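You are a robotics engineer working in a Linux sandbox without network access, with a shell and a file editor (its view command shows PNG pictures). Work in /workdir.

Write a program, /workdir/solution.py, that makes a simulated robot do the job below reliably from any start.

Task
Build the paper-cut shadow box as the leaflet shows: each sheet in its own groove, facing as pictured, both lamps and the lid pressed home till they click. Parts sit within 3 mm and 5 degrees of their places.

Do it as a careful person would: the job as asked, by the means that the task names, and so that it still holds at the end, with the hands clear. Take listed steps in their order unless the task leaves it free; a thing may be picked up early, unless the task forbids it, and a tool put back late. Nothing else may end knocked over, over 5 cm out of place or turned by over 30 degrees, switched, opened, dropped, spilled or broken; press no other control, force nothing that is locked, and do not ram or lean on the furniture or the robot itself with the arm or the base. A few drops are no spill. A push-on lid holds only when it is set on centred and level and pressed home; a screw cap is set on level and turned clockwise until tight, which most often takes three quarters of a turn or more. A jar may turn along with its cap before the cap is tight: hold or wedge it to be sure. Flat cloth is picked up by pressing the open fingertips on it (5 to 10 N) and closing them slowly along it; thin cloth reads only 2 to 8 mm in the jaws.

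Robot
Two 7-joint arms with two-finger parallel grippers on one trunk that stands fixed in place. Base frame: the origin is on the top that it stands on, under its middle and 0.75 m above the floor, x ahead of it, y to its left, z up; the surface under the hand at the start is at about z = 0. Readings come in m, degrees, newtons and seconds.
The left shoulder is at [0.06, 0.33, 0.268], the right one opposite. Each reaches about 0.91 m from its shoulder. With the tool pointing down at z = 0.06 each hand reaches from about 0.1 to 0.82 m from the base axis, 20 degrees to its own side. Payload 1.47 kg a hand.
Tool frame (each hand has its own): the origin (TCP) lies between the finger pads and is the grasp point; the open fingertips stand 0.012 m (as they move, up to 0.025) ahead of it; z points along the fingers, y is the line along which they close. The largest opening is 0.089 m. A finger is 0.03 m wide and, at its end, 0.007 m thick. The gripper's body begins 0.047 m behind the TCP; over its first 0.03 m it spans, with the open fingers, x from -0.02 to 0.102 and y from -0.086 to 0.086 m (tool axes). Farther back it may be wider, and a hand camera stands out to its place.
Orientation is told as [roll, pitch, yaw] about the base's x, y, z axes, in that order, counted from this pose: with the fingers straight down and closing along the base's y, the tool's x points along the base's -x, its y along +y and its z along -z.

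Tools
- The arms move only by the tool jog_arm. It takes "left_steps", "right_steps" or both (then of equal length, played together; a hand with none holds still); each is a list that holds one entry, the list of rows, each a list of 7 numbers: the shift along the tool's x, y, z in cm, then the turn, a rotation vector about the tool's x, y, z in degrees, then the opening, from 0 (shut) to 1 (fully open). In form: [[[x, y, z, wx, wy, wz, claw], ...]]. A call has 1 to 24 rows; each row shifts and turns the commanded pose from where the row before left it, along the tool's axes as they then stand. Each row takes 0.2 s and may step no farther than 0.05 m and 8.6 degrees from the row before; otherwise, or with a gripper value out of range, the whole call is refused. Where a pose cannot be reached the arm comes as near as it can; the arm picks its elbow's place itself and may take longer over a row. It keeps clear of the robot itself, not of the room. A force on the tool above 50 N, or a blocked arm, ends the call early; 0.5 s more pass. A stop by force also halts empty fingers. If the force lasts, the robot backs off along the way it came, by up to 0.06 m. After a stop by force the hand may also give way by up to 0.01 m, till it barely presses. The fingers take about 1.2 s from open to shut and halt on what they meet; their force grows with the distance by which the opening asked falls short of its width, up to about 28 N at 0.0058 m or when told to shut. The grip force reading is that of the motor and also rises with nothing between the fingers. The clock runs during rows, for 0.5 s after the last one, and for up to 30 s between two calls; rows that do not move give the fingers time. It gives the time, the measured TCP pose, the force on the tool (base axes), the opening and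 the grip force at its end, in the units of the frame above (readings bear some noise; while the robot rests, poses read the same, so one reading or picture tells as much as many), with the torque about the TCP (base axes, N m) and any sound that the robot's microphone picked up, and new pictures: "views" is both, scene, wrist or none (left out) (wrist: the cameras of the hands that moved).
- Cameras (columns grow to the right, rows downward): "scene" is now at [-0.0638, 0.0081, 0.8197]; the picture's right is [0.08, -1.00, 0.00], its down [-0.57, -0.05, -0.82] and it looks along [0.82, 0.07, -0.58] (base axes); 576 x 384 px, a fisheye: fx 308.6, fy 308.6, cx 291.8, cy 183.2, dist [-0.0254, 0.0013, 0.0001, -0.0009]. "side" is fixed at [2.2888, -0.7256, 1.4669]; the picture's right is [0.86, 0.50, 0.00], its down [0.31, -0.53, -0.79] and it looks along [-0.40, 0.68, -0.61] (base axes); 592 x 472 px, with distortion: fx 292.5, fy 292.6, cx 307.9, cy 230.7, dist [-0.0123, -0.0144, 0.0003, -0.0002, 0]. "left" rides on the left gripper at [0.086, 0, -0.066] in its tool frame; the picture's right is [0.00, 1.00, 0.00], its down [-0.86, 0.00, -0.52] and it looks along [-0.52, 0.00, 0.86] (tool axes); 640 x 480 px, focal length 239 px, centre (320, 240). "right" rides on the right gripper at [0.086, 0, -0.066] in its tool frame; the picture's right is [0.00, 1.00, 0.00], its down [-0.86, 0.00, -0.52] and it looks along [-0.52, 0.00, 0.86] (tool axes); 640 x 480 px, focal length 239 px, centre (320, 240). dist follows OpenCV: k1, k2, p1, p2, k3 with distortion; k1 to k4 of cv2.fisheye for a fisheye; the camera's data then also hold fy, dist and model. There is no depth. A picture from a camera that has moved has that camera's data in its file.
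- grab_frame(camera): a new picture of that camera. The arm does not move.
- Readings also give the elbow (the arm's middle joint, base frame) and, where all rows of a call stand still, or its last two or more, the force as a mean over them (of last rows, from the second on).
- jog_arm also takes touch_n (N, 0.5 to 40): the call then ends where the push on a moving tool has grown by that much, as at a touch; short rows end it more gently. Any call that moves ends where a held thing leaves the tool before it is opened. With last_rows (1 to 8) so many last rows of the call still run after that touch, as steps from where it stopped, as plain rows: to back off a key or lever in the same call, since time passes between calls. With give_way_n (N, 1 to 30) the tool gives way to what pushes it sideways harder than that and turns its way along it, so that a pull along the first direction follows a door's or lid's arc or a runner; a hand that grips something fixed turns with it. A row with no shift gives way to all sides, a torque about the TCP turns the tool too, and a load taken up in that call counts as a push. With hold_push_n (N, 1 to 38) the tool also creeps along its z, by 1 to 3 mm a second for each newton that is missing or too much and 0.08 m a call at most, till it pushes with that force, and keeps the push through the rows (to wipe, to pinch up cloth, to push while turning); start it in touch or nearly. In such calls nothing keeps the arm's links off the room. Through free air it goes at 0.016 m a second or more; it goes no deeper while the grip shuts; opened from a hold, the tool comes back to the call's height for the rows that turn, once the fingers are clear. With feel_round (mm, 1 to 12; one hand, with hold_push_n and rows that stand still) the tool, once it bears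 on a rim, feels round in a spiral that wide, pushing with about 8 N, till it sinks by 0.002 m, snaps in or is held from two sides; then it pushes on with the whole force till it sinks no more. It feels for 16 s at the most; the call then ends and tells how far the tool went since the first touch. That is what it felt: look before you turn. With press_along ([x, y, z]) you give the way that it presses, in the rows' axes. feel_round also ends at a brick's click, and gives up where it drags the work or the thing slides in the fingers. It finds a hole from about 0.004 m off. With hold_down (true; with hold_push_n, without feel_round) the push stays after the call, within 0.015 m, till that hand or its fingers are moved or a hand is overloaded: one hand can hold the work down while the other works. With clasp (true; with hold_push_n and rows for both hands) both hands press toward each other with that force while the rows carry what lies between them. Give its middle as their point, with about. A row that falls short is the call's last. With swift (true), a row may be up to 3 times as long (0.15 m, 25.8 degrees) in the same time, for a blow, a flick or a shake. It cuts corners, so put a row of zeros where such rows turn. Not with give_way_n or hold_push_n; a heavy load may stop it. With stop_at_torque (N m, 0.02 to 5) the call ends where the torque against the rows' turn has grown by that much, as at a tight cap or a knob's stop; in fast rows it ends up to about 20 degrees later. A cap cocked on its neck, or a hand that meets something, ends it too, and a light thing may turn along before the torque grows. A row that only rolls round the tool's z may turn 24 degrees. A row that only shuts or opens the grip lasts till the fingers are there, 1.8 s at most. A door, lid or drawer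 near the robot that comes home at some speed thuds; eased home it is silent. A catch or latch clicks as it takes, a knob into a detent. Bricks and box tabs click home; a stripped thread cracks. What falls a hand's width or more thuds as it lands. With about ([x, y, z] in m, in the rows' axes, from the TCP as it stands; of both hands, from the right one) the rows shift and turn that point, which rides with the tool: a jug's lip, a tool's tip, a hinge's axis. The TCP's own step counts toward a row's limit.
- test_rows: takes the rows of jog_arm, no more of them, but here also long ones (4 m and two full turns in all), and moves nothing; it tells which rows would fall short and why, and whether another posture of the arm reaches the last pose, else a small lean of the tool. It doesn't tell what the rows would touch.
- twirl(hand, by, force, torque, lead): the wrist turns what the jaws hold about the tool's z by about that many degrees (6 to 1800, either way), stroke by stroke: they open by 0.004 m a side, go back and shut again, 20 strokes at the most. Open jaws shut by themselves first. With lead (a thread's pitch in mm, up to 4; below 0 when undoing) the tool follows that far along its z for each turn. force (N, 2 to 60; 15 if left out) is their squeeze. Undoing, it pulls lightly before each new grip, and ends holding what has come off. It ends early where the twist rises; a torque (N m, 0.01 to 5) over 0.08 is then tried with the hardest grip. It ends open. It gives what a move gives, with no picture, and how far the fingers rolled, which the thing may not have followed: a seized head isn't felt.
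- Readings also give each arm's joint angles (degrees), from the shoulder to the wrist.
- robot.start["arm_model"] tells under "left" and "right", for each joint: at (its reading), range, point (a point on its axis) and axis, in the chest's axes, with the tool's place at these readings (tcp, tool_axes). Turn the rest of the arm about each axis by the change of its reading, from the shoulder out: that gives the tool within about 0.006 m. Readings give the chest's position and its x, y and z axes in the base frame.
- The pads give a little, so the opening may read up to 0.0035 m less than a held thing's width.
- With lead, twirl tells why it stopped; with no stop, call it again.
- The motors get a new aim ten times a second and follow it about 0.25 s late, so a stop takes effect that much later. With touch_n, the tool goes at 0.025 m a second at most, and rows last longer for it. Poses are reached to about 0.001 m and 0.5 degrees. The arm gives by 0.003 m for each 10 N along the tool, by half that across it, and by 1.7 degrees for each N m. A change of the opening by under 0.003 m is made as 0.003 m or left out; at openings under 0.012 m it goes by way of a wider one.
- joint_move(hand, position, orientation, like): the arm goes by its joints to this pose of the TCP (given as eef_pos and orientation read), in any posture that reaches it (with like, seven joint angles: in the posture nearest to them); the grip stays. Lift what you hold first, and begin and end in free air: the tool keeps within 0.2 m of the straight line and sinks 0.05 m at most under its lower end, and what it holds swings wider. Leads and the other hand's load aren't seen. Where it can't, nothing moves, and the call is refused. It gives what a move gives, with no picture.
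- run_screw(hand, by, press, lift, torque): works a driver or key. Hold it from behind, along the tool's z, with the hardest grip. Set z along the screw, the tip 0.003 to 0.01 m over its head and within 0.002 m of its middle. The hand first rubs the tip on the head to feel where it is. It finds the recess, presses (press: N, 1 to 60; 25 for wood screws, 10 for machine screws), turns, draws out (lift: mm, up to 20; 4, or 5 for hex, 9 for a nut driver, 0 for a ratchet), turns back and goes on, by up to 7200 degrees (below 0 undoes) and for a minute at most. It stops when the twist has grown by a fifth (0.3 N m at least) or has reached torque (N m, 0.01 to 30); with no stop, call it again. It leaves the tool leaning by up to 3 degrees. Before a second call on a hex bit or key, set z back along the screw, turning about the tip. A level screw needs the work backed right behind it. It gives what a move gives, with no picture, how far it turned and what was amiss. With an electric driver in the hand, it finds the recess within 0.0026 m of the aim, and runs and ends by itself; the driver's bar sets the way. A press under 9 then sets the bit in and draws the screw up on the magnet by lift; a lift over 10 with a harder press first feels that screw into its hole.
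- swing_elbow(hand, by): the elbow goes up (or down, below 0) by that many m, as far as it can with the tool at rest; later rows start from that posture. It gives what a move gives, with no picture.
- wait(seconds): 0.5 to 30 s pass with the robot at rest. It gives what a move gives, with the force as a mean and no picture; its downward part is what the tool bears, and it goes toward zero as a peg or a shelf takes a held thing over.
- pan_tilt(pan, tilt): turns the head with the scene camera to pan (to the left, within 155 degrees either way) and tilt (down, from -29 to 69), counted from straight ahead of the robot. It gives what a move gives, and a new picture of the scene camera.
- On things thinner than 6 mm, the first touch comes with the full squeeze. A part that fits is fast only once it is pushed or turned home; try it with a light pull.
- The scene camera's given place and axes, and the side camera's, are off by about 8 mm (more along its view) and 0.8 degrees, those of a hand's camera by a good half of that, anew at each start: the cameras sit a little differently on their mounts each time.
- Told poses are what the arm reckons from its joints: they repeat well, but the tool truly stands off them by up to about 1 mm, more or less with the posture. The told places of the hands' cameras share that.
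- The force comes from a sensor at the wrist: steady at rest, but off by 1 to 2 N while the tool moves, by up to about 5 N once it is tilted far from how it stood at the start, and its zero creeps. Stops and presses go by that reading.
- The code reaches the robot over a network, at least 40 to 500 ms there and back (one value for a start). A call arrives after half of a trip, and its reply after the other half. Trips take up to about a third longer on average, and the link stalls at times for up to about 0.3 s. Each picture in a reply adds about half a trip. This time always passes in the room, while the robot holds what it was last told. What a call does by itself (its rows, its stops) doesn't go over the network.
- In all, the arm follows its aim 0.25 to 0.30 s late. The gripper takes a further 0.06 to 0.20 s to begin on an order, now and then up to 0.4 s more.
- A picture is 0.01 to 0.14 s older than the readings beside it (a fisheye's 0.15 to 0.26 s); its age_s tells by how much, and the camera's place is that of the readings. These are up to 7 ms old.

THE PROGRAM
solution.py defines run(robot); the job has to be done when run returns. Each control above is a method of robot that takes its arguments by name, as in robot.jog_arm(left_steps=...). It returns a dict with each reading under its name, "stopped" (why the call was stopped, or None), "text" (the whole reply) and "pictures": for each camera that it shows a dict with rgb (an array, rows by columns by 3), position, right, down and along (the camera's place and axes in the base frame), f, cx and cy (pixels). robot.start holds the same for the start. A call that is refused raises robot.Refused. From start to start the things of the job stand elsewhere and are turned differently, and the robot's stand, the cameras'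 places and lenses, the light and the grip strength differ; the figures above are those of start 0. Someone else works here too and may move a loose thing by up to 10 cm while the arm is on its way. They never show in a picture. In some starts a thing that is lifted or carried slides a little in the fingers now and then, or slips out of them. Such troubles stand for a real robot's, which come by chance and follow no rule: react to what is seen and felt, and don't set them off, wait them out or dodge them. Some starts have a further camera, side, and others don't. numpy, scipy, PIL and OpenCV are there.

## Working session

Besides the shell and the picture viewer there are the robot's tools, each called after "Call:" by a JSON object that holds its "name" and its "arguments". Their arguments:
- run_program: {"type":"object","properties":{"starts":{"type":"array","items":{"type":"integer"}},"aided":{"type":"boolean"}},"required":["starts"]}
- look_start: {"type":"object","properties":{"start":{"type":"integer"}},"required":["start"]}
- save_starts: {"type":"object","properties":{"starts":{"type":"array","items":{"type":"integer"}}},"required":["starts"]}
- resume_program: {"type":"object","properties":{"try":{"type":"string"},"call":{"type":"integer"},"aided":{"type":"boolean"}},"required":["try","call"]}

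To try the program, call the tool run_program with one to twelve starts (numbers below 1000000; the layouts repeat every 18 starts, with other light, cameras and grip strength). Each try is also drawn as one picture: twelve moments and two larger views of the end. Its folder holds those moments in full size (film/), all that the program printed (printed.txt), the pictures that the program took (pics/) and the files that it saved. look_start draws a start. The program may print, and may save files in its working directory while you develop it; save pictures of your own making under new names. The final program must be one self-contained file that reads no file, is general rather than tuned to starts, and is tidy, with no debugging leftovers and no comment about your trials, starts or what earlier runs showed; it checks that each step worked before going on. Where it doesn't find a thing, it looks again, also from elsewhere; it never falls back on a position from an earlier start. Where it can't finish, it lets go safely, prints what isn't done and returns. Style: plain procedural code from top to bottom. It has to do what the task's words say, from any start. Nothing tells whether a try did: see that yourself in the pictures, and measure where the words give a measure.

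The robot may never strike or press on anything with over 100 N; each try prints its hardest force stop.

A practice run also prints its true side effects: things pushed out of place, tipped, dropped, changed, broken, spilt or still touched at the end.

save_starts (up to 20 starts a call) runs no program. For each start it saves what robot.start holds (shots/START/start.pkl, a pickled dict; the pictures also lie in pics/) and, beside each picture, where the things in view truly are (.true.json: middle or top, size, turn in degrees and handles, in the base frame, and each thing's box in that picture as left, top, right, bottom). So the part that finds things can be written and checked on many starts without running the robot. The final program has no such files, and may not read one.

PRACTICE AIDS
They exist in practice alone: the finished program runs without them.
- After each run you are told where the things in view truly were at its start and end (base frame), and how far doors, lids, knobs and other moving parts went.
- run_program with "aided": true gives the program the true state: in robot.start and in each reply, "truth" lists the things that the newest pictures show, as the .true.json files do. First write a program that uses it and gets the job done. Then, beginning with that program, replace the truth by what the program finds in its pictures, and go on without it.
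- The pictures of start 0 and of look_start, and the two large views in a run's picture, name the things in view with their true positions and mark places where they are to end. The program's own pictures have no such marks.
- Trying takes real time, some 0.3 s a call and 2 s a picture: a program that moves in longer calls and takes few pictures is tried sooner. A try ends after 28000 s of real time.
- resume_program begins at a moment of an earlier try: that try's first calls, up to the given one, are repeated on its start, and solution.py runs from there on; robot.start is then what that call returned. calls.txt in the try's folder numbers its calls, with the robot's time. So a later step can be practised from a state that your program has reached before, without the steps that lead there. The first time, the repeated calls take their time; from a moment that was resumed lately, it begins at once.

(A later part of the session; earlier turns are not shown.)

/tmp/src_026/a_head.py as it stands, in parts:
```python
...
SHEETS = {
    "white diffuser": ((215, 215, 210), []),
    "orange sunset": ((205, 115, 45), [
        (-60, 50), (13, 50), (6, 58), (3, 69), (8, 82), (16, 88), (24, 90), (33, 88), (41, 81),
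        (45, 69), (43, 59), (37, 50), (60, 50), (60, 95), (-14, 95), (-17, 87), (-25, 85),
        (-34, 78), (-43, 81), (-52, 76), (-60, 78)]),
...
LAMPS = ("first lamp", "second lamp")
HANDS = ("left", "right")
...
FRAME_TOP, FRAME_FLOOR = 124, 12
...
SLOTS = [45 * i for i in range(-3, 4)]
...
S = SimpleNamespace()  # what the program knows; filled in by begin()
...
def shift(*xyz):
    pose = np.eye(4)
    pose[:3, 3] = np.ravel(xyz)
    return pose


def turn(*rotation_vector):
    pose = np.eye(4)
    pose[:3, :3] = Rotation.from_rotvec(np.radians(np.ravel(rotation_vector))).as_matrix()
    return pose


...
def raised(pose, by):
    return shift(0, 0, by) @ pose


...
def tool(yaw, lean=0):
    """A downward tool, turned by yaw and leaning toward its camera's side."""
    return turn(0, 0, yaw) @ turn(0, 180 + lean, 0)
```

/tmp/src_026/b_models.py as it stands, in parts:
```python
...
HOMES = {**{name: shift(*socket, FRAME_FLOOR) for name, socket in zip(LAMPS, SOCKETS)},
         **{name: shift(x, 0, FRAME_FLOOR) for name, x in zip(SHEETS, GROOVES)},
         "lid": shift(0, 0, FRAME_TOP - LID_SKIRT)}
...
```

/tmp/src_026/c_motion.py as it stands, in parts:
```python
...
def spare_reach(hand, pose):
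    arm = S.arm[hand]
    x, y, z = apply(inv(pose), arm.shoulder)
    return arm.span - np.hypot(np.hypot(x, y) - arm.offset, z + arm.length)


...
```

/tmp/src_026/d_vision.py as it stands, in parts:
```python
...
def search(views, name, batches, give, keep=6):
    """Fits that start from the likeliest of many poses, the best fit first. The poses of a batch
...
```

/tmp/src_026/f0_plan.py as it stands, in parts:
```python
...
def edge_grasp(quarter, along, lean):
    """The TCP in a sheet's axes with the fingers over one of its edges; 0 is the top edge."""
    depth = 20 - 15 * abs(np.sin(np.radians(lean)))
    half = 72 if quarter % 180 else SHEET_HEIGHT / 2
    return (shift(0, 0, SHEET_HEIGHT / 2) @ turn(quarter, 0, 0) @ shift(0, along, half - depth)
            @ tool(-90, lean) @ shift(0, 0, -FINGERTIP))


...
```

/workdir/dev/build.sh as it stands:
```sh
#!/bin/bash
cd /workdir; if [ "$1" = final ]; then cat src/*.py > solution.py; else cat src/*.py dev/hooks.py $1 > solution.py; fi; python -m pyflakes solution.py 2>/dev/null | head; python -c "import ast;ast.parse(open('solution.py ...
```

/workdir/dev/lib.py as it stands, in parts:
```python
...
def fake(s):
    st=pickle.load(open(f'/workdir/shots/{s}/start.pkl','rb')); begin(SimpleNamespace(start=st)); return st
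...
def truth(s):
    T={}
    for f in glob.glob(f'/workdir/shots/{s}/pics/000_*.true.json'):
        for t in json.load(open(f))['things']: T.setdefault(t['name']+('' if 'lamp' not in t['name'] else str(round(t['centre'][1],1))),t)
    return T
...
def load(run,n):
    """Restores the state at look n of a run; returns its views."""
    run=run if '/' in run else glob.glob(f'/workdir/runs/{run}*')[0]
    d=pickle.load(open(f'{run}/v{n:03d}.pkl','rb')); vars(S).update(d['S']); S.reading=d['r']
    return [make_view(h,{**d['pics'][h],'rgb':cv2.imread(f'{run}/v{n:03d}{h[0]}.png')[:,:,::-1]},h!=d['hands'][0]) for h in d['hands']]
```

Call:
{"name": "run_program", "arguments": {"starts": [100,101,102,103,104,105,113]}}

```text
start 100: the program ran to its end; ended at 459 s after 247 calls; force stops 0; side effects: none; picture: runs/026_start100/film.png
truly, at the start (base frame, m): grooved frame middle [0.56, 0.051, 0.074], turned 93.0 degrees; gold-edged pane middle [0.609, -0.187, 0.067], turned 93.0 degrees; black fir cutout middle [0.519, -0.192, 0.067], turned 93.0 degrees; blue boat cutout middle [0.699, -0.182, 0.067], turned 93.0 degrees; green hill cutout middle [0.474, -0.195, 0.067], turned 93.0 degrees; purple mountain cutout middle [0.654, -0.184, 0.067], turned 93.0 degrees; orange sunset cutout middle [0.564, -0.19, 0.067], turned 93.0 degrees; white diffuser middle [0.429, -0.197, 0.067], turned 93.0 degrees; battery lamp middle [0.429, 0.233, 0.061], turned 93.0 degrees; battery lamp middle [0.424, 0.323, 0.061], turned 93.0 degrees; oak lid middle [0.614, 0.257, 0.031], turned 20.0 degrees; tied bouquet middle [0.087, -0.622, 0.221], turned 90.0 degrees; leaflet middle [0.207, -0.002, 0.133], turned 97.0 degrees; glass jar middle [0.103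, -0.615, 0.079], turned 90.0 degrees; red t-shirt middle [0.581, -0.719, 0.032], its own corners (two of the hem, then the upper outer ends) [[0.66, -0.71, 0.001], [0.589, -0.722, 0.001], [0.526, -0.623, 0.001], [0.64, -0.792, 0.001]], the middle of its top edge [0.496, -0.701, 0.005], 20% lying open; shadow box board middle [0.55, 0.05, 0.021], turned 93.0 degrees
truly, at the end (base frame, m): grooved frame middle [0.562, 0.05, 0.074], turned 94.0 degrees; gold-edged pane middle [0.62, 0.054, 0.079], turned 94.0 degrees; black fir cutout middle [0.607, 0.053, 0.079], turned 94.0 degrees; blue boat cutout middle [0.594, 0.051, 0.079], turned 94.0 degrees; green hill cutout middle [0.581, 0.051, 0.079], turned 94.0 degrees; purple mountain cutout middle [0.568, 0.051, 0.079], turned 94.0 degrees; orange sunset cutout middle [0.554, 0.05, 0.079], turned 94.0 degrees; white diffuser middle [0.542, 0.048, 0.079], turned 94.0 degrees; oak lid middle [0.562, 0.05, 0.147], turned -86.0 degrees
The shadow box is built.

start 101: the program ran to its end; ended at 473 s after 256 calls; force stops 0; side effects: none; picture: runs/026_start101/film.png
truly, at the start (base frame, m): grooved frame middle [0.56, -0.049, 0.074], turned 93.0 degrees; gold-edged pane middle [0.609, -0.287, 0.067], turned 93.0 degrees; black fir cutout middle [0.519, -0.292, 0.067], turned 93.0 degrees; blue boat cutout middle [0.699, -0.282, 0.067], turned 93.0 degrees; green hill cutout middle [0.474, -0.295, 0.067], turned 93.0 degrees; purple mountain cutout middle [0.654, -0.284, 0.067], turned 93.0 degrees; orange sunset cutout middle [0.564, -0.289, 0.067], turned 93.0 degrees; white diffuser middle [0.429, -0.297, 0.067], turned 93.0 degrees; battery lamp middle [0.429, 0.134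, 0.061], turned 93.0 degrees; battery lamp middle [0.424, 0.223, 0.061], turned 93.0 degrees; oak lid middle [0.648, 0.222, 0.031], turned -76.0 degrees; leaflet middle [0.211, 0.021, 0.133], turned 98.0 degrees; shadow box board middle [0.55, -0.05, 0.021], turned 93.0 degrees
truly, at the end (base frame, m): grooved frame middle [0.56, -0.05, 0.074], turned 93.0 degrees; gold-edged pane middle [0.618, -0.047, 0.079], turned 93.0 degrees; black fir cutout middle [0.605, -0.046, 0.079], turned 93.0 degrees; blue boat cutout middle [0.592, -0.048, 0.079], turned 93.0 degrees; green hill cutout middle [0.579, -0.049, 0.079], turned 93.0 degrees; purple mountain cutout middle [0.566, -0.049, 0.079], turned 93.0 degrees; orange sunset cutout middle [0.554, -0.051, 0.079], turned 93.0 degrees; white diffuser middle [0.54, -0.051, 0.079], turned 93.0 degrees; battery lamp middle [0.518, -0.088, 0.073], turned 93.0 degrees; battery lamp middle [0.514, -0.016, 0.073], turned 93.0 degrees; oak lid middle [0.56, -0.049, 0.148], turned -87.0 degrees; shadow box board middle [0.55, -0.05, 0.021], turned 93.0 degrees
The shadow box is built.

start 102: the program ran to its end; ended at 438 s after 248 calls; force stops 0; side effects: none; picture: runs/026_start102/film.png
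truly, at the start (base frame, m): grooved frame middle [0.56, 0.051, 0.074], turned 93.0 degrees; gold-edged pane middle [0.609, -0.187, 0.067], turned 93.0 degrees; black fir cutout middle [0.519, -0.192, 0.067], turned 93.0 degrees; blue boat cutout middle [0.699, -0.182, 0.067], turned 93.0 degrees; green hill cutout middle [0.474, -0.195, 0.067], turned 93.0 degrees; purple mountain cutout middle [0.654, -0.184, 0.067], turned 93.0 degrees; orange sunset cutout middle [0.564, -0.189, 0.067], turned 93.0 degrees; white diffuser middle [0.429, -0.197, 0.067], turned 93.0 degrees; battery lamp middle [0.429, 0.234, 0.061], turned 93.0 degrees; battery lamp middle [0.424, 0.323, 0.061], turned 93.0 degrees; oak lid middle [0.572, 0.303, 0.031], turned -37.0 degrees; tied bouquet middle [0.087, -0.622, 0.221], turned 90.0 degrees; leaflet middle [0.242, -0.034, 0.133], turned 93.0 degrees; shadow box board middle [0.55, 0.05, 0.021], turned 93.0 degrees; glass jar middle [0.103, -0.615, 0.079], turned 90.0 degrees; red t-shirt middle [0.582, -0.719, 0.032], its own corners (two of the hem, then the upper outer ends) [[0.66, -0.709, 0.001], [0.589, -0.722, 0.001], [0.527, -0.623, 0.001], [0.641, -0.792, 0.001]], the middle of its top edge [0.497, -0.701, 0.005], 20% lying open
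truly, at the end (base frame, m): grooved frame middle [0.56, 0.051, 0.074], turned 93.0 degrees; gold-edged pane middle [0.617, 0.055, 0.079], turned 93.0 degrees; black fir cutout middle [0.605, 0.054, 0.079], turned 93.0 degrees; blue boat cutout middle [0.592, 0.053, 0.079], turned 93.0 degrees; green hill cutout middle [0.579, 0.052, 0.079], turned 93.0 degrees; purple mountain cutout middle [0.566, 0.051, 0.079], turned 93.0 degrees; orange sunset cutout middle [0.553, 0.051, 0.079], turned 93.0 degrees; white diffuser middle [0.54, 0.05, 0.079], turned 93.0 degrees; battery lamp middle [0.514, 0.084, 0.073], turned 94.0 degrees; oak lid middle [0.56, 0.051, 0.148], turned -87.0 degrees
The shadow box is built.

start 103: the program ran to its end; ended at 478 s after 268 calls; force stops 0; side effects: none; picture: runs/026_start103/film.png
truly, at the start (base frame, m): grooved frame middle [0.61, 0.051, 0.074], turned 93.0 degrees; gold-edged pane middle [0.659, -0.187, 0.067], turned 93.0 degrees; black fir cutout middle [0.569, -0.192, 0.067], turned 93.0 degrees; blue boat cutout middle [0.749, -0.182, 0.067], turned 93.0 degrees; green hill cutout middle [0.524, -0.195, 0.067], turned 93.0 degrees; purple mountain cutout middle [0.704, -0.184, 0.067], turned 93.0 degrees; orange sunset cutout middle [0.614, -0.19, 0.067], turned 93.0 degrees; white diffuser middle [0.479, -0.197, 0.067], turned 93.0 degrees; battery lamp middle [0.479, 0.233, 0.061], turned 93.0 degrees; battery lamp middle [0.474, 0.323, 0.061], turned 93.0 degrees; oak lid middle [0.703, 0.333, 0.03], turned -78.0 degrees; leaflet middle [0.286, 0.089, 0.133], turned 89.0 degrees
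truly, at the end (base frame, m): grooved frame middle [0.609, 0.05, 0.074], turned 93.0 degrees; gold-edged pane middle [0.667, 0.053, 0.079], turned 93.0 degrees; black fir cutout middle [0.654, 0.053, 0.079], turned 93.0 degrees; blue boat cutout middle [0.64, 0.052, 0.079], turned 93.0 degrees; green hill cutout middle [0.628, 0.051, 0.079], turned 93.0 degrees; purple mountain cutout middle [0.615, 0.05, 0.079], turned 93.0 degrees; orange sunset cutout middle [0.602, 0.049, 0.079], turned 93.0 degrees; white diffuser middle [0.589, 0.049, 0.079], turned 93.0 degrees; battery lamp middle [0.566, 0.012, 0.073], turned 93.0 degrees; battery lamp middle [0.563, 0.084, 0.073], turned 92.0 degrees; oak lid middle [0.609, 0.051, 0.148], turned -88.0 degrees; tied bouquet middle [0.137, -0.622, 0.221], turned 90.0 degrees; leaflet middle [0.286, 0.089, 0.133], turned 89.0 degrees
The white diffuser: the white diffuser is not where it was.
The shadow box is built.

start 104: the program ran to its end; ended at 491 s after 248 calls; force stops 0; side effects: none; picture: runs/026_start104/film.png
truly, at the start (base frame, m): grooved frame middle [0.51, -0.049, 0.074], turned 93.0 degrees; gold-edged pane middle [0.559, -0.287, 0.067], turned 93.0 degrees; black fir cutout middle [0.469, -0.292, 0.067], turned 93.0 degrees; blue boat cutout middle [0.649, -0.282, 0.067], turned 93.0 degrees; green hill cutout middle [0.424, -0.295, 0.067], turned 93.0 degrees; purple mountain cutout middle [0.604, -0.284, 0.067], turned 93.0 degrees; orange sunset cutout middle [0.514, -0.29, 0.067], turned 93.0 degrees; white diffuser middle [0.379, -0.297, 0.067], turned 93.0 degrees; battery lamp middle [0.379, 0.133, 0.061], turned 93.0 degrees; battery lamp middle [0.374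, 0.223, 0.061], turned 93.0 degrees; oak lid middle [0.579, 0.191, 0.031], turned -47.0 degrees; leaflet middle [0.186, 0.041, 0.133], turned 97.0 degrees; shadow box board middle [0.5, -0.05, 0.021], turned 93.0 degrees
truly, at the end (base frame, m): grooved frame middle [0.511, -0.049, 0.074], turned 93.0 degrees; gold-edged pane middle [0.568, -0.046, 0.079], turned 93.0 degrees; black fir cutout middle [0.556, -0.046, 0.079], turned 93.0 degrees; blue boat cutout middle [0.543, -0.047, 0.079], turned 94.0 degrees; green hill cutout middle [0.529, -0.049, 0.079], turned 93.0 degrees; purple mountain cutout middle [0.517, -0.049, 0.079], turned 94.0 degrees; orange sunset cutout middle [0.504, -0.049, 0.079], turned 94.0 degrees; white diffuser middle [0.491, -0.051, 0.079], turned 93.0 degrees; battery lamp middle [0.469, -0.088, 0.073], turned 93.0 degrees; battery lamp middle [0.464, -0.016, 0.073], turned 93.0 degrees; oak lid middle [0.511, -0.049, 0.147], turned -87.0 degrees; shadow box board middle [0.5, -0.05, 0.021], turned 93.0 degrees
The shadow box is built.

start 105: the program ran to its end; ended at 512 s after 246 calls; force stops 0; side effects: none; picture: runs/026_start105/film.png
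truly, at the start (base frame, m): grooved frame middle [0.51, 0.001, 0.074], turned 93.0 degrees; gold-edged pane middle [0.559, -0.237, 0.067], turned 93.0 degrees; black fir cutout middle [0.469, -0.242, 0.067], turned 93.0 degrees; blue boat cutout middle [0.649, -0.232, 0.067], turned 93.0 degrees; green hill cutout middle [0.424, -0.245, 0.067], turned 93.0 degrees; purple mountain cutout middle [0.604, -0.234, 0.067], turned 93.0 degrees; orange sunset cutout middle [0.514, -0.24, 0.067], turned 93.0 degrees; white diffuser middle [0.379, -0.247, 0.067], turned 93.0 degrees; battery lamp middle [0.379, 0.183, 0.061], turned 93.0 degrees; battery lamp middle [0.374, 0.273, 0.061], turned 93.0 degrees; oak lid middle [0.513, 0.254, 0.031], turned 103.0 degrees; leaflet middle [0.193, -0.025, 0.133], turned 91.0 degrees; shadow box board middle [0.5, 0.0, 0.021], turned 93.0 degrees
truly, at the end (base frame, m): grooved frame middle [0.511, 0.001, 0.074], turned 93.0 degrees; gold-edged pane middle [0.568, 0.005, 0.079], turned 93.0 degrees; black fir cutout middle [0.555, 0.003, 0.079], turned 93.0 degrees; blue boat cutout middle [0.542, 0.003, 0.079], turned 93.0 degrees; green hill cutout middle [0.53, 0.001, 0.079], turned 93.0 degrees; purple mountain cutout middle [0.516, 0.001, 0.079], turned 93.0 degrees; orange sunset cutout middle [0.504, 0.0, 0.079], turned 93.0 degrees; white diffuser middle [0.49, 0.0, 0.079], turned 93.0 degrees; battery lamp middle [0.469, -0.038, 0.073], turned 93.0 degrees; battery lamp middle [0.465, 0.034, 0.073], turned 93.0 degrees; oak lid middle [0.511, 0.001, 0.148], turned 93.0 degrees
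The shadow box is built.

start 113: the program ran to its end; ended at 47 s after 23 calls; force stops 0; side effects: none; picture: runs/026_start113/film.png
truly, at the start (base frame, m): grooved frame middle [0.691, -0.095, 0.074], turned 102.0 degrees; gold-edged pane middle [0.709, -0.337, 0.067], turned 93.0 degrees; black fir cutout middle [0.619, -0.342, 0.067], turned 93.0 degrees; blue boat cutout middle [0.799, -0.332, 0.067], turned 93.0 degrees; green hill cutout middle [0.574, -0.345, 0.067], turned 93.0 degrees; purple mountain cutout middle [0.754, -0.334, 0.067], turned 93.0 degrees; orange sunset cutout middle [0.664, -0.339, 0.067], turned 93.0 degrees; white diffuser middle [0.529, -0.347, 0.067], turned 93.0 degrees; battery lamp middle [0.56, 0.146, 0.023], turned 138.0 degrees; battery lamp middle [0.521, 0.19, 0.063], turned 91.0 degrees; oak lid middle [0.706, 0.155, 0.031], turned 163.0 degrees; tied bouquet middle [0.187, -0.772, 0.221], turned 90.0 degrees; glass jar middle [0.203, -0.765, 0.079], turned 90.0 degrees; red t-shirt middle [0.682, -0.869, 0.032], its own corners (two of the hem, then the upper outer ends) [[0.76, -0.859, 0.001], [0.689, -0.872, 0.001], [0.627, -0.773, 0.001], [0.741, -0.942, 0.001]], the middle of its top edge [0.597, -0.851, 0.005], 20% lying open
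truly, at the end (base frame, m): grooved frame middle [0.691, -0.095, 0.074], turned 102.0 degrees; gold-edged pane middle [0.709, -0.337, 0.067], turned 93.0 degrees; black fir cutout middle [0.619, -0.342, 0.067], turned 93.0 degrees; blue boat cutout middle [0.799, -0.332, 0.067], turned 93.0 degrees; green hill cutout middle [0.574, -0.345, 0.067], turned 93.0 degrees; purple mountain cutout middle [0.754, -0.334, 0.067], turned 93.0 degrees; orange sunset cutout middle [0.664, -0.339, 0.067], turned 93.0 degrees; white diffuser middle [0.529, -0.347, 0.067], turned 93.0 degrees; battery lamp middle [0.56, 0.146, 0.023], turned 138.0 degrees; battery lamp middle [0.521, 0.19, 0.063], turned 91.0 degrees; oak lid middle [0.706, 0.155, 0.031], turned 163.0 degrees; leaflet middle [0.353, 0.0, 0.039], turned -172.0 degrees; shadow box board middle [0.65, -0.1, 0.021], turned 93.0 degrees
Stopped: the first lamp is nowhere to be seen.
Not done: first lamp, second lamp, white diffuser, orange sunset, purple mountain, green hill, blue boat, black fir, gold pane, lid
```

View /workdir/runs/026_start113/film.png

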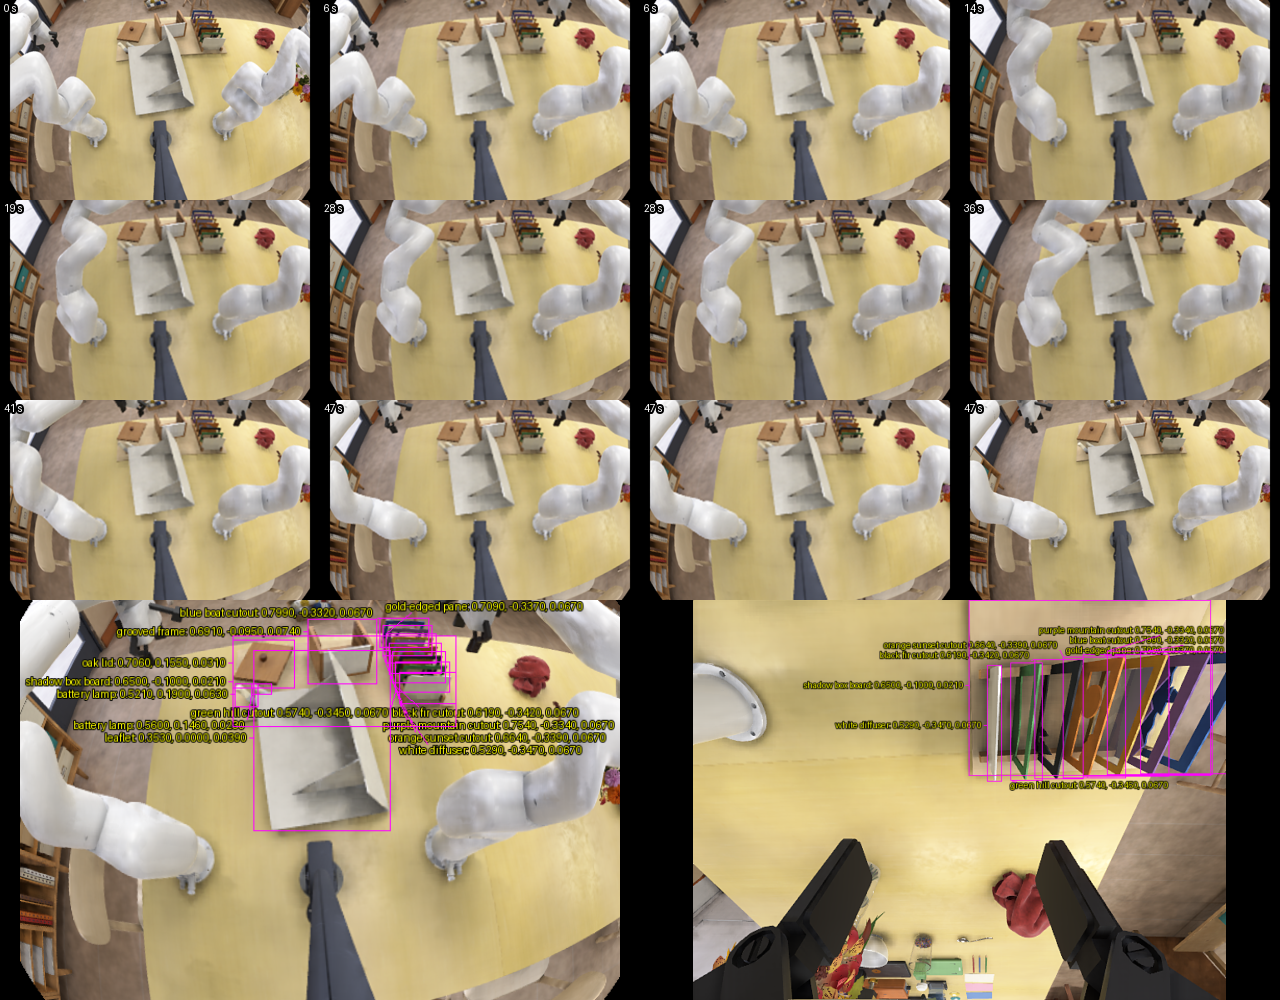

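```bash
cd /workdir; ls runs/026_start113 runs/026_start113/pics runs/026_start113/film; ls shots/5 shots/5/pics shots/23 shots/41 shots/59 2>/dev/null | head -60
```

```text
runs/026_start113:
calls.txt
film
film.png
pics
printed.txt
solution.py

runs/026_start113/film:
00_0s.png
01_6s.png
02_6s.png
03_14s.png
04_19s.png
05_28s.png
06_28s.png
07_36s.png
08_41s.png
09_47s.png
10_47s.png
11_47s.png

runs/026_start113/pics:
000_left.json
000_left.png
000_right.json
000_right.png
000_scene.json
000_scene.png
000_side.json
000_side.png
009_left.json
009_left.png
012_left.json
012_left.png
014_left.json
014_left.png
017_left.json
017_left.png
019_left.json
019_left.png
022_left.json
022_left.png
027_left.json
027_left.png
shots/23:
pics
start.pkl

shots/41:
pics
start.pkl

shots/5:
pics
start.pkl

shots/5/pics:
000_left.json
000_left.png
000_left.true.json
000_right.json
000_right.png
000_right.true.json
000_scene.json
000_scene.png
000_scene.true.json
000_side.json
000_side.png
000_side.true.json

shots/59:
pics
start.pkl
```

```bash
cd /workdir; python - <<'E'
import cv2,numpy as np
ims=[cv2.imread(f'runs/026_start113/pics/{n}_left.png') for n in ('014','017','019','027')]
cv2.imwrite('view/a.png',np.vstack([np.hstack(ims[:2]),np.hstack(ims[2:])]))
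E
cat shots/5/pics/000_scene.true.json | python -c "
import json,sys
d=json.load(sys.stdin)
for t in (d if isinstance(d,list) else d.get('things',d)): print(t)" | cut -c1-400
```

```text
{'name': 'grooved frame', 'centre': [0.691, -0.095, 0.074], 'size': [0.17, 0.14, 0.124], 'yaw': 102.0, 'tilt': 0, 'foot_top_z': [0.012, 0.136], 'box': [280, 21, 346, 84]}
{'name': 'gold-edged pane', 'centre': [0.709, -0.337, 0.067], 'size': [0.144, 0.003, 0.11], 'yaw': 93.0, 'tilt': 0, 'foot_top_z': [0.012, 0.122], 'box': [355, 34, 403, 61]}
{'name': 'black fir cutout', 'centre': [0.619, -0.342, 0.067], 'size': [0.144, 0.003, 0.11], 'yaw': 93.0, 'tilt': 0, 'foot_top_z': [0.012, 0.122], 'box': [361, 52, 412, 82]}
{'name': 'blue boat cutout', 'centre': [0.799, -0.332, 0.067], 'size': [0.144, 0.003, 0.11], 'yaw': 93.0, 'tilt': 0, 'foot_top_z': [0.012, 0.122], 'box': [349, 20, 396, 46]}
{'name': 'green hill cutout', 'centre': [0.574, -0.345, 0.067], 'size': [0.144, 0.003, 0.11], 'yaw': 93.0, 'tilt': 0, 'foot_top_z': [0.012, 0.122], 'box': [364, 61, 416, 91]}
{'name': 'purple mountain cutout', 'centre': [0.754, -0.334, 0.067], 'size': [0.144, 0.003, 0.11], 'yaw': 93.0, 'tilt': 0, 'foot_top_z': [0.012, 0.122], 'box': [352, 27, 399, 56]}
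{'name': 'orange sunset cutout', 'centre': [0.664, -0.339, 0.067], 'size': [0.144, 0.003, 0.11], 'yaw': 93.0, 'tilt': 0, 'foot_top_z': [0.012, 0.122], 'box': [358, 43, 407, 73]}
{'name': 'white diffuser', 'centre': [0.529, -0.347, 0.067], 'size': [0.144, 0.003, 0.11], 'yaw': 93.0, 'tilt': 0, 'foot_top_z': [0.012, 0.122], 'box': [367, 72, 421, 103]}
{'name': 'battery lamp', 'centre': [0.56, 0.146, 0.023], 'size': [0.022, 0.022, 0.098], 'yaw': 138.0, 'tilt': 90, 'foot_top_z': [0.008, 0.037], 'box': [225, 83, 243, 94]}
{'name': 'battery lamp', 'centre': [0.521, 0.19, 0.063], 'size': [0.022, 0.022, 0.098], 'yaw': 91.0, 'tilt': 22, 'foot_top_z': [0.013, 0.113], 'box': [209, 84, 230, 106]}
{'name': 'oak lid', 'centre': [0.706, 0.155, 0.031], 'size': [0.182, 0.152, 0.039], 'yaw': 163.0, 'tilt': 0, 'foot_top_z': [0.012, 0.051], 'box': [208, 48, 266, 87]}
{'name': 'tied bouquet', 'centre': [0.187, -0.772, 0.221], 'size': [0.383, 0.288, 0.432], 'yaw': 90.0, 'tilt': 0, 'foot_top_z': [0.005, 0.437], 'box': [531, 107, 619, 202]}
{'name': 'leaflet', 'centre': [0.353, 0.0, 0.039], 'size': [0.42, 0.193, 0.265], 'yaw': -172.0, 'tilt': 116, 'foot_top_z': [-0.112, 0.191], 'box': [227, 51, 358, 225]}
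{'name': 'glass jar', 'centre': [0.203, -0.765, 0.079], 'size': [0.097, 0.095, 0.158], 'yaw': 90.0, 'tilt': 0, 'foot_top_z': [0.0, 0.158], 'box': [510, 160, 547, 197]}
```

View /workdir/view/a.png

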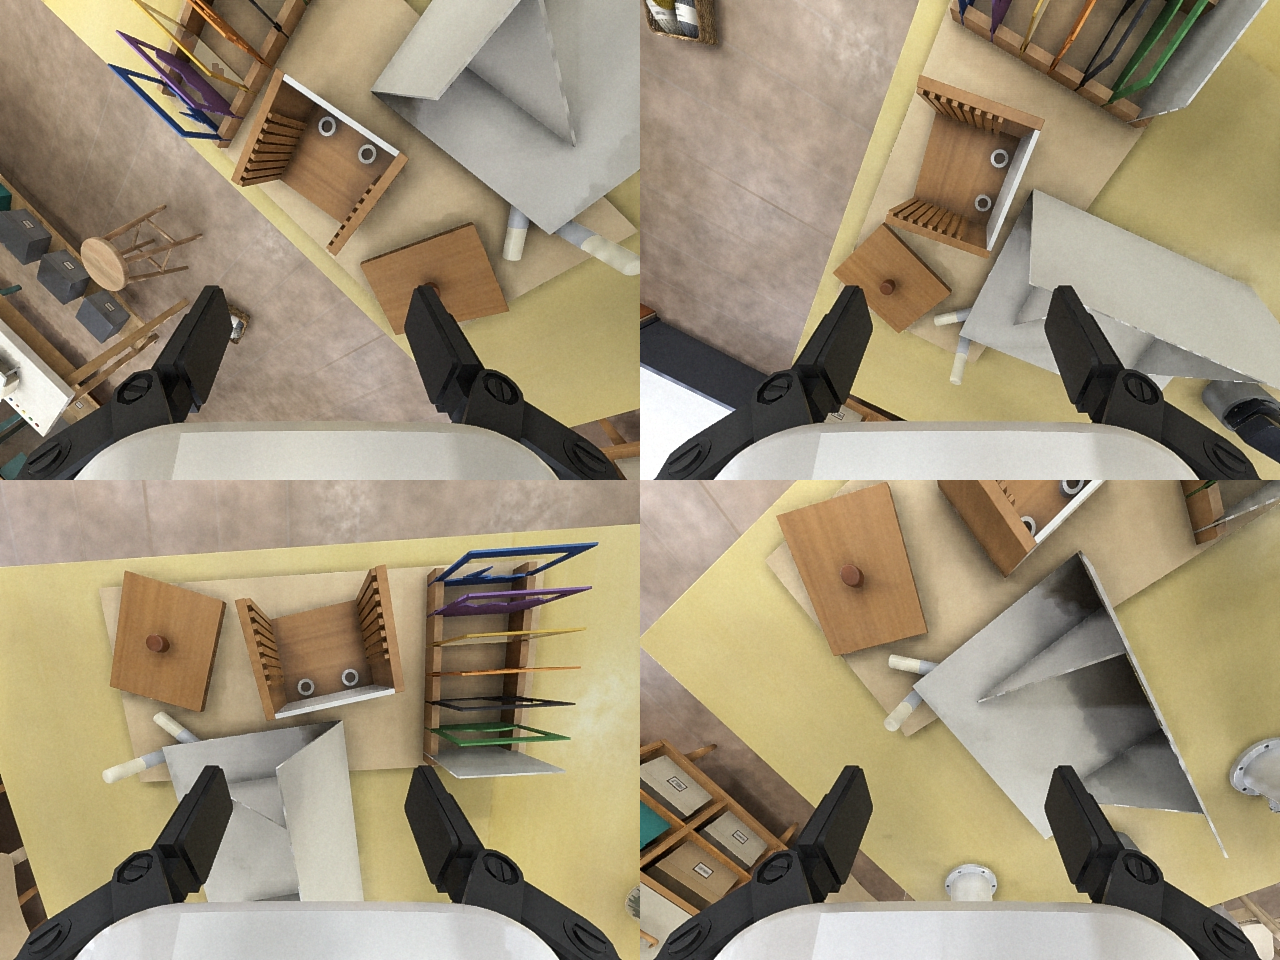

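```bash
cd /workdir/dev; cat lib.py | head -70; cat > t12.py <<'E'
from lib import *
fake(5)
for h in HANDS:
    a=S.arm[h]; print(h,a.shoulder,a.span,a.offset,a.length); print(a.limits.T)
F=shift(691,-95,12)@turn(0,0,12)
for n in list(SHEETS):
    out=[]
    for lean in (25,45,55,65,75):
        g=edge_grasp(0,0,lean)
        out.append((round(spare_reach('right',F@raised(HOMES[n],FRAME_TOP-4)@g)),round(spare_reach('right',F@HOMES[n]@g))))
    print(n,out)
R=shift(664,-339,12)@turn(0,0,3)
for x in SLOTS:
    print(x,[round(spare_reach('right',R@shift(x,0,0)@edge_grasp(0,0,lean))) for lean in (0,25,45)],[round(spare_reach('right',R@shift(x,0,130)@edge_grasp(0,0,lean))) for lean in (0,25,45)])
for n in LAMPS:
    print(n,[round(spare_reach(h,F@raised(HOMES[n],z)@shift(0,0,94)@tool(180))) for h in HANDS for z in (0,124)])
print('lid',[round(spare_reach(h,F@raised(HOMES['lid'],z)@shift(0,0,40)@tool(180))) for h in HANDS for z in (0,20)])
E
python t12.py
```

```text
import sys,json,pickle,glob,time,os,cv2,numpy as np
np.set_printoptions(precision=2,suppress=True,linewidth=200)
src=''.join(open(f).read() for f in sorted(glob.glob('/workdir/src/*.py')))
exec(compile(src,'main','exec'),globals())
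def fake(s):
    st=pickle.load(open(f'/workdir/shots/{s}/start.pkl','rb')); begin(SimpleNamespace(start=st)); return st
def xview(f,hand,other=False):
    d=pickle.load(open(f,'rb')); S.reading=d['r']; return make_view(hand,d['pic'],other)
def truth(s):
    T={}
    for f in glob.glob(f'/workdir/shots/{s}/pics/000_*.true.json'):
        for t in json.load(open(f))['things']: T.setdefault(t['name']+('' if 'lamp' not in t['name'] else str(round(t['centre'][1],1))),t)
    return T
def draw(view,things,out=None,sc=2,hands=False,all_things=None):
    im=cv2.resize(np.clip(view.image,0,255).astype('u1')[:,:,::-1],None,fx=sc,fy=sc,interpolation=cv2.INTER_CUBIC).copy()
    T={**S.things,**things}
    for name in things:
        e=visible_edges(view,name,T)
        if not len(e): continue
        err,w,_,_=edge_errors(view,T[name],np.eye(4),e,1.5); uv=pixels(view,apply(inv(camera(view))@T[name],e[:,:3]))
        for a,b,c in zip(uv,err,w): cv2.circle(im,tuple(int(u) for u in (a+.5)*sc),1,(0,255,0) if abs(b)<1 and c>0 else (0,0,255),-1)
    if hands:
        g=np.stack(np.meshgrid(np.arange(0,640,4),np.arange(0,480,4)),-1).reshape(-1,2); P=apply(camera(view),np.c_[(g-view.centre)/view.f,np.ones(len(g))]*600)
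        for a in g[hidden(camera(view)[:3,3],P,view.hands)]: cv2.circle(im,tuple(int(u) for u in (a+.5)*sc),1,(255,200,0),-1)
    if out: cv2.imwrite(out,im)
    return im
def mont(ims,cols,out):
    while len(ims)%cols: ims.append(np.zeros_like(ims[0]))
    cv2.imwrite(out,np.vstack([np.hstack(ims[i:i+cols]) for i in range(0,len(ims),cols)]))

def load(run,n):
    """Restores the state at look n of a run; returns its views."""
    run=run if '/' in run else glob.glob(f'/workdir/runs/{run}*')[0]
    d=pickle.load(open(f'{run}/v{n:03d}.pkl','rb')); vars(S).update(d['S']); S.reading=d['r']
    return [make_view(h,{**d['pics'][h],'rgb':cv2.imread(f'{run}/v{n:03d}{h[0]}.png')[:,:,::-1]},h!=d['hands'][0]) for h in d['hands']]
left [ 60.  330.1 268.1] 648.7639488119776 75.95193026536185 246.79877286762508
[[-175. -116. -175.   -3. -175.  -95. -175.]
 [ 175.  118.  175.  181.  175.  178.  175.]]
right [  60.  -329.9  268.1] 648.9092819409143 75.94173086925805 246.81315506386863
[[-175. -116. -175.   -3. -175.  -95. -175.]
 [ 175.  118.  175.  181.  175.  178.  175.]]
white diffuser [(39, 70), (47, 69), (50, 66), (53, 60), (54, 53)]
orange sunset [(27, 57), (35, 56), (38, 53), (40, 48), (41, 40)]
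purple mountain [(14, 45), (23, 44), (26, 40), (28, 35), (29, 28)]
green hill [(2, 32), (10, 31), (13, 27), (15, 22), (16, 15)]
blue boat [(-10, 19), (-2, 18), (1, 15), (3, 10), (4, 3)]
black fir [(-22, 6), (-15, 5), (-12, 2), (-10, -3), (-9, -10)]
gold pane [(-35, -7), (-27, -8), (-24, -11), (-22, -16), (-22, -22)]
-135 [241, 221, 195] [190, 175, 164]
-90 [198, 179, 155] [151, 138, 127]
-45 [154, 137, 115] [111, 99, 89]
0 [110, 94, 74] [71, 59, 50]
45 [66, 51, 32] [29, 18, 10]
90 [22, 8, -10] [-12, -23, -31]
135 [-22, -36, -52] [-55, -64, -72]
first lamp [-40, -68, 91, 57]
second lamp [13, -17, 80, 47]
lid [-52, -56, 34, 29]
```

```bash
cd /workdir/dev; cat > t13.py <<'E'
from lib import *
for s in range(18):
    T=truth(s); fake(s)
    f=T.get('grooved frame'); l=T.get('oak lid'); le=T.get('leaflet')
    print(s,f and (f['centre'],f['yaw']),l and (l['centre'],l['yaw']),le and (le['centre'],le['yaw'],le['tilt']))
E
python t13.py; cat sum.py resume.py show.py
```

```text
0 ([0.61, 0.051, 0.074], 93.0) ([0.614, 0.305, 0.031], 162.0) ([0.288, 0.101, 0.133], 97.0, 0)
1 ([0.51, 0.051, 0.074], 93.0) ([0.555, 0.278, 0.031], -90.0) ([0.187, 0.016, 0.133], 94.0, 0)
2 ([0.61, 0.001, 0.074], 93.0) ([0.686, 0.222, 0.031], 100.0) ([0.264, 0.016, 0.133], 92.0, 0)
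3 ([0.56, 0.051, 0.074], 93.0) ([0.596, 0.288, 0.031], 93.0) ([0.208, -0.023, 0.133], 102.0, 0)
4 ([0.56, 0.051, 0.074], 93.0) ([0.596, 0.288, 0.031], 93.0) ([0.22, -0.043, 0.133], 89.0, 0)
5 ([0.691, -0.095, 0.074], 102.0) ([0.706, 0.155, 0.031], 163.0) ([0.353, 0.0, 0.039], -172.0, 116)
6 ([0.61, 0.001, 0.074], 93.0) ([0.691, 0.292, 0.03], 88.0) ([0.268, 0.073, 0.133], 88.0, 0)
7 ([0.61, -0.049, 0.074], 93.0) ([0.623, 0.168, 0.031], -6.0) ([0.279, -0.051, 0.133], 94.0, 0)
8 ([0.56, 0.001, 0.074], 93.0) ([0.626, 0.226, 0.031], 11.0) ([0.228, 0.034, 0.133], 86.0, 0)
9 ([0.51, 0.051, 0.074], 93.0) ([0.546, 0.288, 0.031], 93.0) ([0.178, -0.014, 0.133], 86.0, 0)
10 ([0.56, 0.051, 0.074], 93.0) ([0.614, 0.257, 0.031], 20.0) ([0.207, -0.002, 0.133], 97.0, 0)
11 ([0.56, -0.049, 0.074], 93.0) ([0.648, 0.222, 0.031], -76.0) ([0.211, 0.021, 0.133], 98.0, 0)
12 ([0.56, 0.051, 0.074], 93.0) ([0.572, 0.303, 0.031], -37.0) ([0.242, -0.034, 0.133], 93.0, 0)
13 ([0.61, 0.051, 0.074], 93.0) ([0.703, 0.333, 0.03], -78.0) ([0.287, 0.089, 0.133], 89.0, 0)
14 ([0.51, -0.049, 0.074], 93.0) ([0.579, 0.191, 0.031], -47.0) ([0.186, 0.041, 0.133], 97.0, 0)
15 ([0.51, 0.001, 0.074], 93.0) ([0.513, 0.254, 0.031], 103.0) ([0.193, -0.025, 0.133], 91.0, 0)
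16 ([0.61, 0.001, 0.074], 93.0) ([0.663, 0.234, 0.031], -132.0) ([0.275, 0.065, 0.133], 93.0, 0)
17 ([0.66, 0.001, 0.074], 93.0) ([0.687, 0.238, 0.031], 127.0) ([0.32, 0.084, 0.133], 100.0, 0)
import sys,glob,re
# usage: sum.py run  -> the notable lines of each start's log
for d in sorted(glob.glob(f'/workdir/runs/{sys.argv[1]}_*'),key=lambda d:int(d.split('start')[-1])):
    if not glob.glob(d+'/log.txt'): print('== no log',d); continue
    L=open(d+'/log.txt').read().split('\n'); s=int(d.split('start')[-1]); print('==',s,'layout',s%18,' | '.join(x[:60] for x in L[-3:-1]))
    step=''
    for l in L:
        if re.match(r'\[\d+\] (fetch|insert)_',l): step=l.split()[2]
        m=re.search(r'spot (\w+) (\w+) \[(.*?)\] moved \[(.*?)\]',l); show=False
        if m:
            sh=[float(x) for x in m[3].split()]; mv=[float(x) for x in m[4].split()]
            show=m[2]=='False' or (max(abs(x) for x in mv[:3])>4 or max(abs(x) for x in mv[3:])>2.5) and not (m[1]=='lid' and max(abs(x) for x in mv)<9)
        else: show=any(w in l for w in ('TROUBLE','TILTED','Traceback','Error','post:','Stopped','NOTE')) or ('jog' in l and ('thud' in l or 'left the' in l or ("'touch_n': 2.5" in l) or ('stopped' in l and 'touch_n' not in l) or 'short' in l))
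        if show: print('  ',step,l[:int(sys.argv[2]) if len(sys.argv)>2 else 170])
import sys,pickle,base64,glob,os,zlib
# usage: resume.py rundir look_number snippet_file  -> builds solution.py, prints the call to resume at
run,n,snip=sys.argv[1],int(sys.argv[2]),open(sys.argv[3]).read()
d=pickle.load(open(f'/workdir/runs/{run}/v{n:03d}.pkl','rb'))
calls=[l.split() for l in open(f'/workdir/runs/{run}/calls.txt') if l.split() and l.split()[0].isdigit()]
c=min(calls,key=lambda c:abs(float(c[1])-d['r']['clock']))
body=''.join('    '+l+'\n' for l in snip.split('\n'))
open('/tmp/res.py','w').write(f'''
import base64 as _b64
def _run(robot):
    vars(S).update(_pk.loads(_b64.b64decode({base64.b64encode(pickle.dumps(d['S']))!r}))); S.robot=robot; S.reading=robot.start; _D.n={n}
{body}''')
os.system('/workdir/dev/build.sh /tmp/res.py'); print('call',c[0],c[1],d['r']['clock'])
from lib import *
# usage: show.py run scale cols n1 n2 ...
run=sys.argv[1]; sc=float(sys.argv[2]); ims=[]
for n in sys.argv[4:]:
    for v in load(run,int(n)):
        im=draw(v,dict(S.things),sc=sc); cv2.putText(im,f'{n}{v.hand[0]}',(5,25),0,.8,(0,0,255),2); ims.append(im)
mont(ims,int(sys.argv[3]),'/workdir/view/a.png')
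```

```bash
cd /workdir; python - <<'E'
import glob,re,collections
c=collections.Counter(); n=collections.Counter()
for f in sorted(glob.glob('runs/0*/log.txt')):
    step=None;first=False
    for l in open(f):
        m=re.match(r'\[\d+\] (fetch|insert)_(\w+)',l)
        if m:
            step=m[1],m[2]
            if m[1]=='insert': n[m[2]]+=1
        m=re.search(r'spot (\w+) (\w+) \[(.*?)\] moved \[(.*?)\]',l)
        if m and step and step[0]=='insert' and m[1]!='frame':
            mv=[abs(float(x)) for x in m[4].split()]
            if max(mv[:3])>3.5 or max(mv[3:])>3:
                c[step[1]]+=1
                if step[1]!='sheet': print(f[5:18],l.strip()[:120])
print(c,n)
E
grep -l "is not where" runs/*/printed.txt | wc -l; grep -h "is not where" runs/*/printed.txt | sort | uniq -c
```

```text
024_start26/l [493]   v53 spot lid True [95. 92.] moved [-0.1  0.2 -3.9  0.1  0.2 -0.1] 0.0s
024_start28/l [433]   v54 spot lid True [77. 95.] moved [-0.8  1.1 -4.   0.2 -0.2 -3.7] 0.4s
Counter({'sheet': 11, 'lid': 2}) Counter({'sheet': 236, 'lamp': 80, 'lid': 24})
4
      3 <run_path>.Lost: the gold pane is not where it was
      1 The white diffuser: the white diffuser is not where it was.
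```

```bash
cd /workdir; ls runs/026_start100/pics | grep left.png | head -30 | tr '\n' ' '; python - <<'E'
import cv2,numpy as np,glob
fs=sorted(glob.glob('runs/026_start100/pics/*_left.png'))
a=cv2.imread(fs[7]); b=cv2.imread(fs[-4])
c=cv2.imread('runs/026_start113/pics/014_left.png')[150:310,440:640]; d=cv2.imread('runs/026_start113/pics/027_left.png')[130:290,180:380]
c,d=[cv2.resize(x,(640,512),interpolation=cv2.INTER_CUBIC) for x in (c,d)]
cv2.imwrite('view/a.png',np.vstack([np.hstack([a,b]),np.hstack([c,d])]))
E
```

```text
000_left.png 006_left.png 009_left.png 011_left.png 014_left.png 019_left.png 022_left.png 027_left.png 052_left.png 060_left.png 069_left.png 073_left.png 092_left.png 100_left.png 103_left.png 106_left.png 135_left.png 137_left.png 144_left.png 156_left.png 158_left.png 165_left.png 176_left.png 178_left.png 185_left.png 196_left.png 202_left.png 213_left.png 220_left.png 231_left.png 
```

View /workdir/view/a.png

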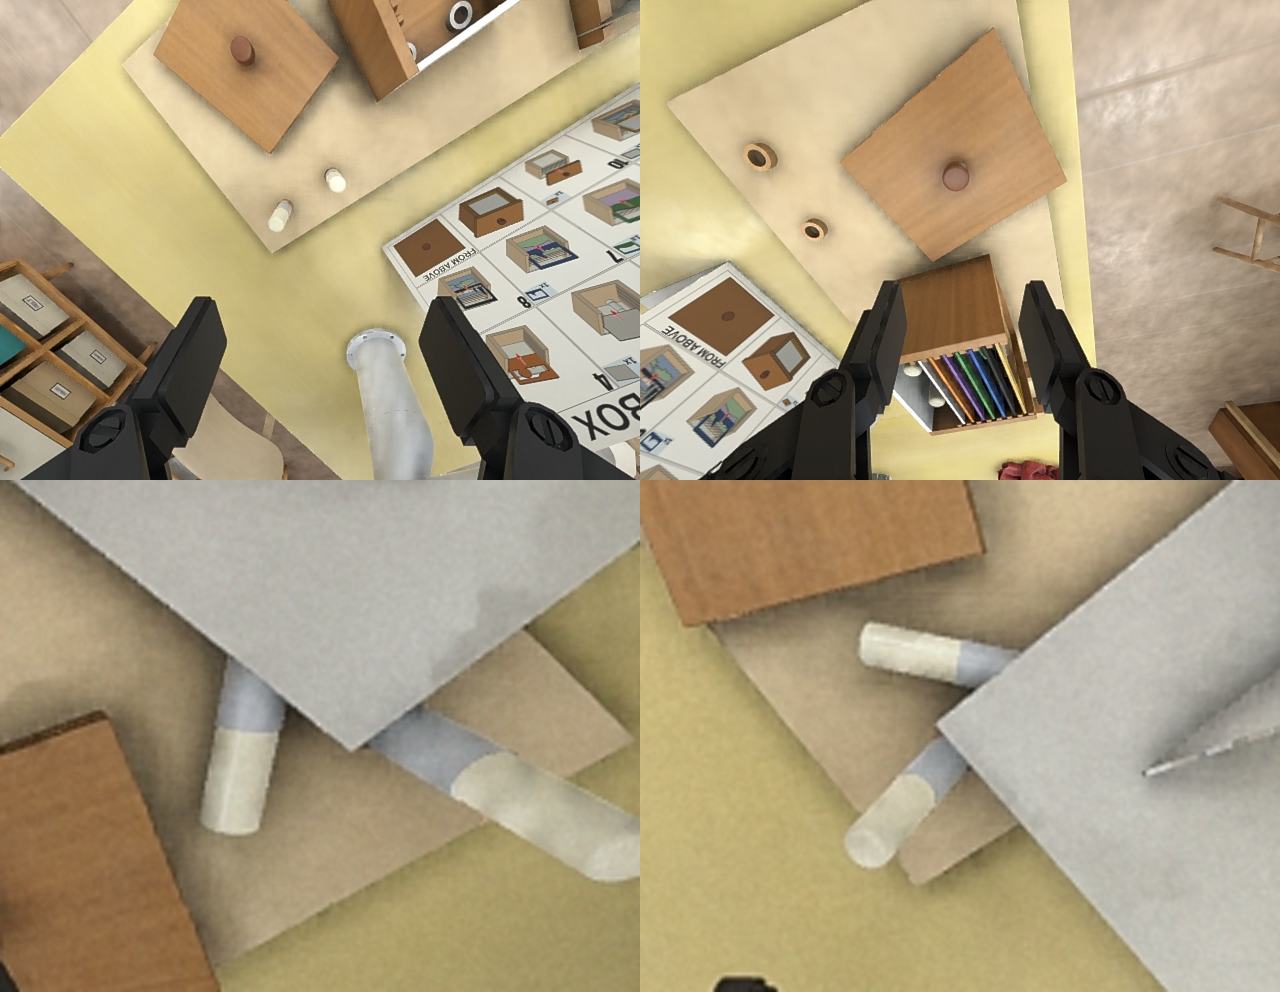

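```bash
cd /workdir; python - <<'E'
import glob,re,collections
for f in sorted(glob.glob('runs/0*/log.txt')):
    step=None
    for l in open(f):
        m=re.match(r'\[\d+\] (fetch|insert)_(\w+) (.*)',l)
        if m: step=m[1],m[3]
        m=re.search(r'spot (frame|lid) (\w+) \[(.*?)\] moved \[(.*?)\]',l)
        if m:
            mv=[abs(float(x)) for x in m[4].split()]
            if max(mv[:2])>9: print(f[5:18],step,l.strip()[:120])
E
cd dev; cat > t12.py <<'E'
from lib import *
fake(5)
print([t for t in truth(2).values() if 'board' in t['name']],[t for t in truth(8).values() if 'board' in t['name']])
def sp(F):
    return [round(x) for x in (spare_reach('left',F@raised(HOMES[LAMPS[0]],30)@shift(0,0,94)@tool(180)),spare_reach('left',F@raised(HOMES[LAMPS[0]],124)@shift(0,0,94)@tool(180)),spare_reach('left',F@raised(HOMES['lid'],20)@shift(0,0,40)@tool(180)),spare_reach('left',F@HOMES['lid']@shift(0,0,65)@tool(180)),
      spare_reach('right',F@raised(HOMES['gold pane'],120)@edge_grasp(0,0,45)))]
for x,y in ((610,-49),(660,1),(510,51),(610,51),(510,-49)): print(x,y,sp(shift(x,y,12)@turn(0,0,3)))
R=shift(664,-339,12)@turn(0,0,3)
for dx in (8,0,-10):
  for dy in range(240,341,20): F=R@shift(dx,dy,0); print(dx,dy,F[:2,3],sp(F))
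E
python t12.py
```

```text
[] [{'name': 'shadow box board', 'centre': [0.55, 0.0, 0.021], 'size': [0.7, 0.33, 0.041], 'yaw': 93.0, 'tilt': 0, 'foot_top_z': [0.0, 0.042], 'box': [114, 275, 208, 312]}]
610 -49 [54, 27, 34, 32, 77]
660 1 [43, 17, 18, 17, 21]
510 51 [190, 156, 166, 164, 147]
610 51 [111, 81, 83, 81, 56]
510 -49 [126, 95, 110, 108, 172]
8 240 [659.43 -98.91] [-15, -39, -33, -34, 34]
8 260 [658.38 -78.94] [-2, -26, -21, -22, 34]
8 280 [657.33 -58.97] [11, -14, -10, -11, 33]
8 300 [656.29 -38.99] [24, -2, 2, 0, 31]
8 320 [655.24 -19.02] [36, 10, 12, 11, 29]
8 340 [654.19   0.95] [48, 21, 23, 21, 27]
0 240 [651.44 -99.33] [-9, -33, -27, -28, 42]
0 260 [650.39 -79.36] [4, -21, -15, -16, 41]
0 280 [649.35 -59.38] [17, -8, -3, -5, 41]
0 300 [648.3  -39.41] [30, 4, 8, 7, 39]
0 320 [647.25 -19.44] [42, 16, 19, 18, 37]
0 340 [646.21   0.53] [54, 27, 29, 28, 34]
-10 240 [641.45 -99.85] [-2, -27, -20, -21, 51]
-10 260 [640.41 -79.88] [11, -14, -7, -9, 51]
-10 280 [639.36 -59.91] [25, -1, 4, 3, 50]
-10 300 [638.31 -39.93] [37, 11, 16, 14, 49]
-10 320 [637.27 -19.96] [50, 23, 27, 25, 47]
-10 340 [636.22   0.01] [62, 35, 37, 36, 44]
```

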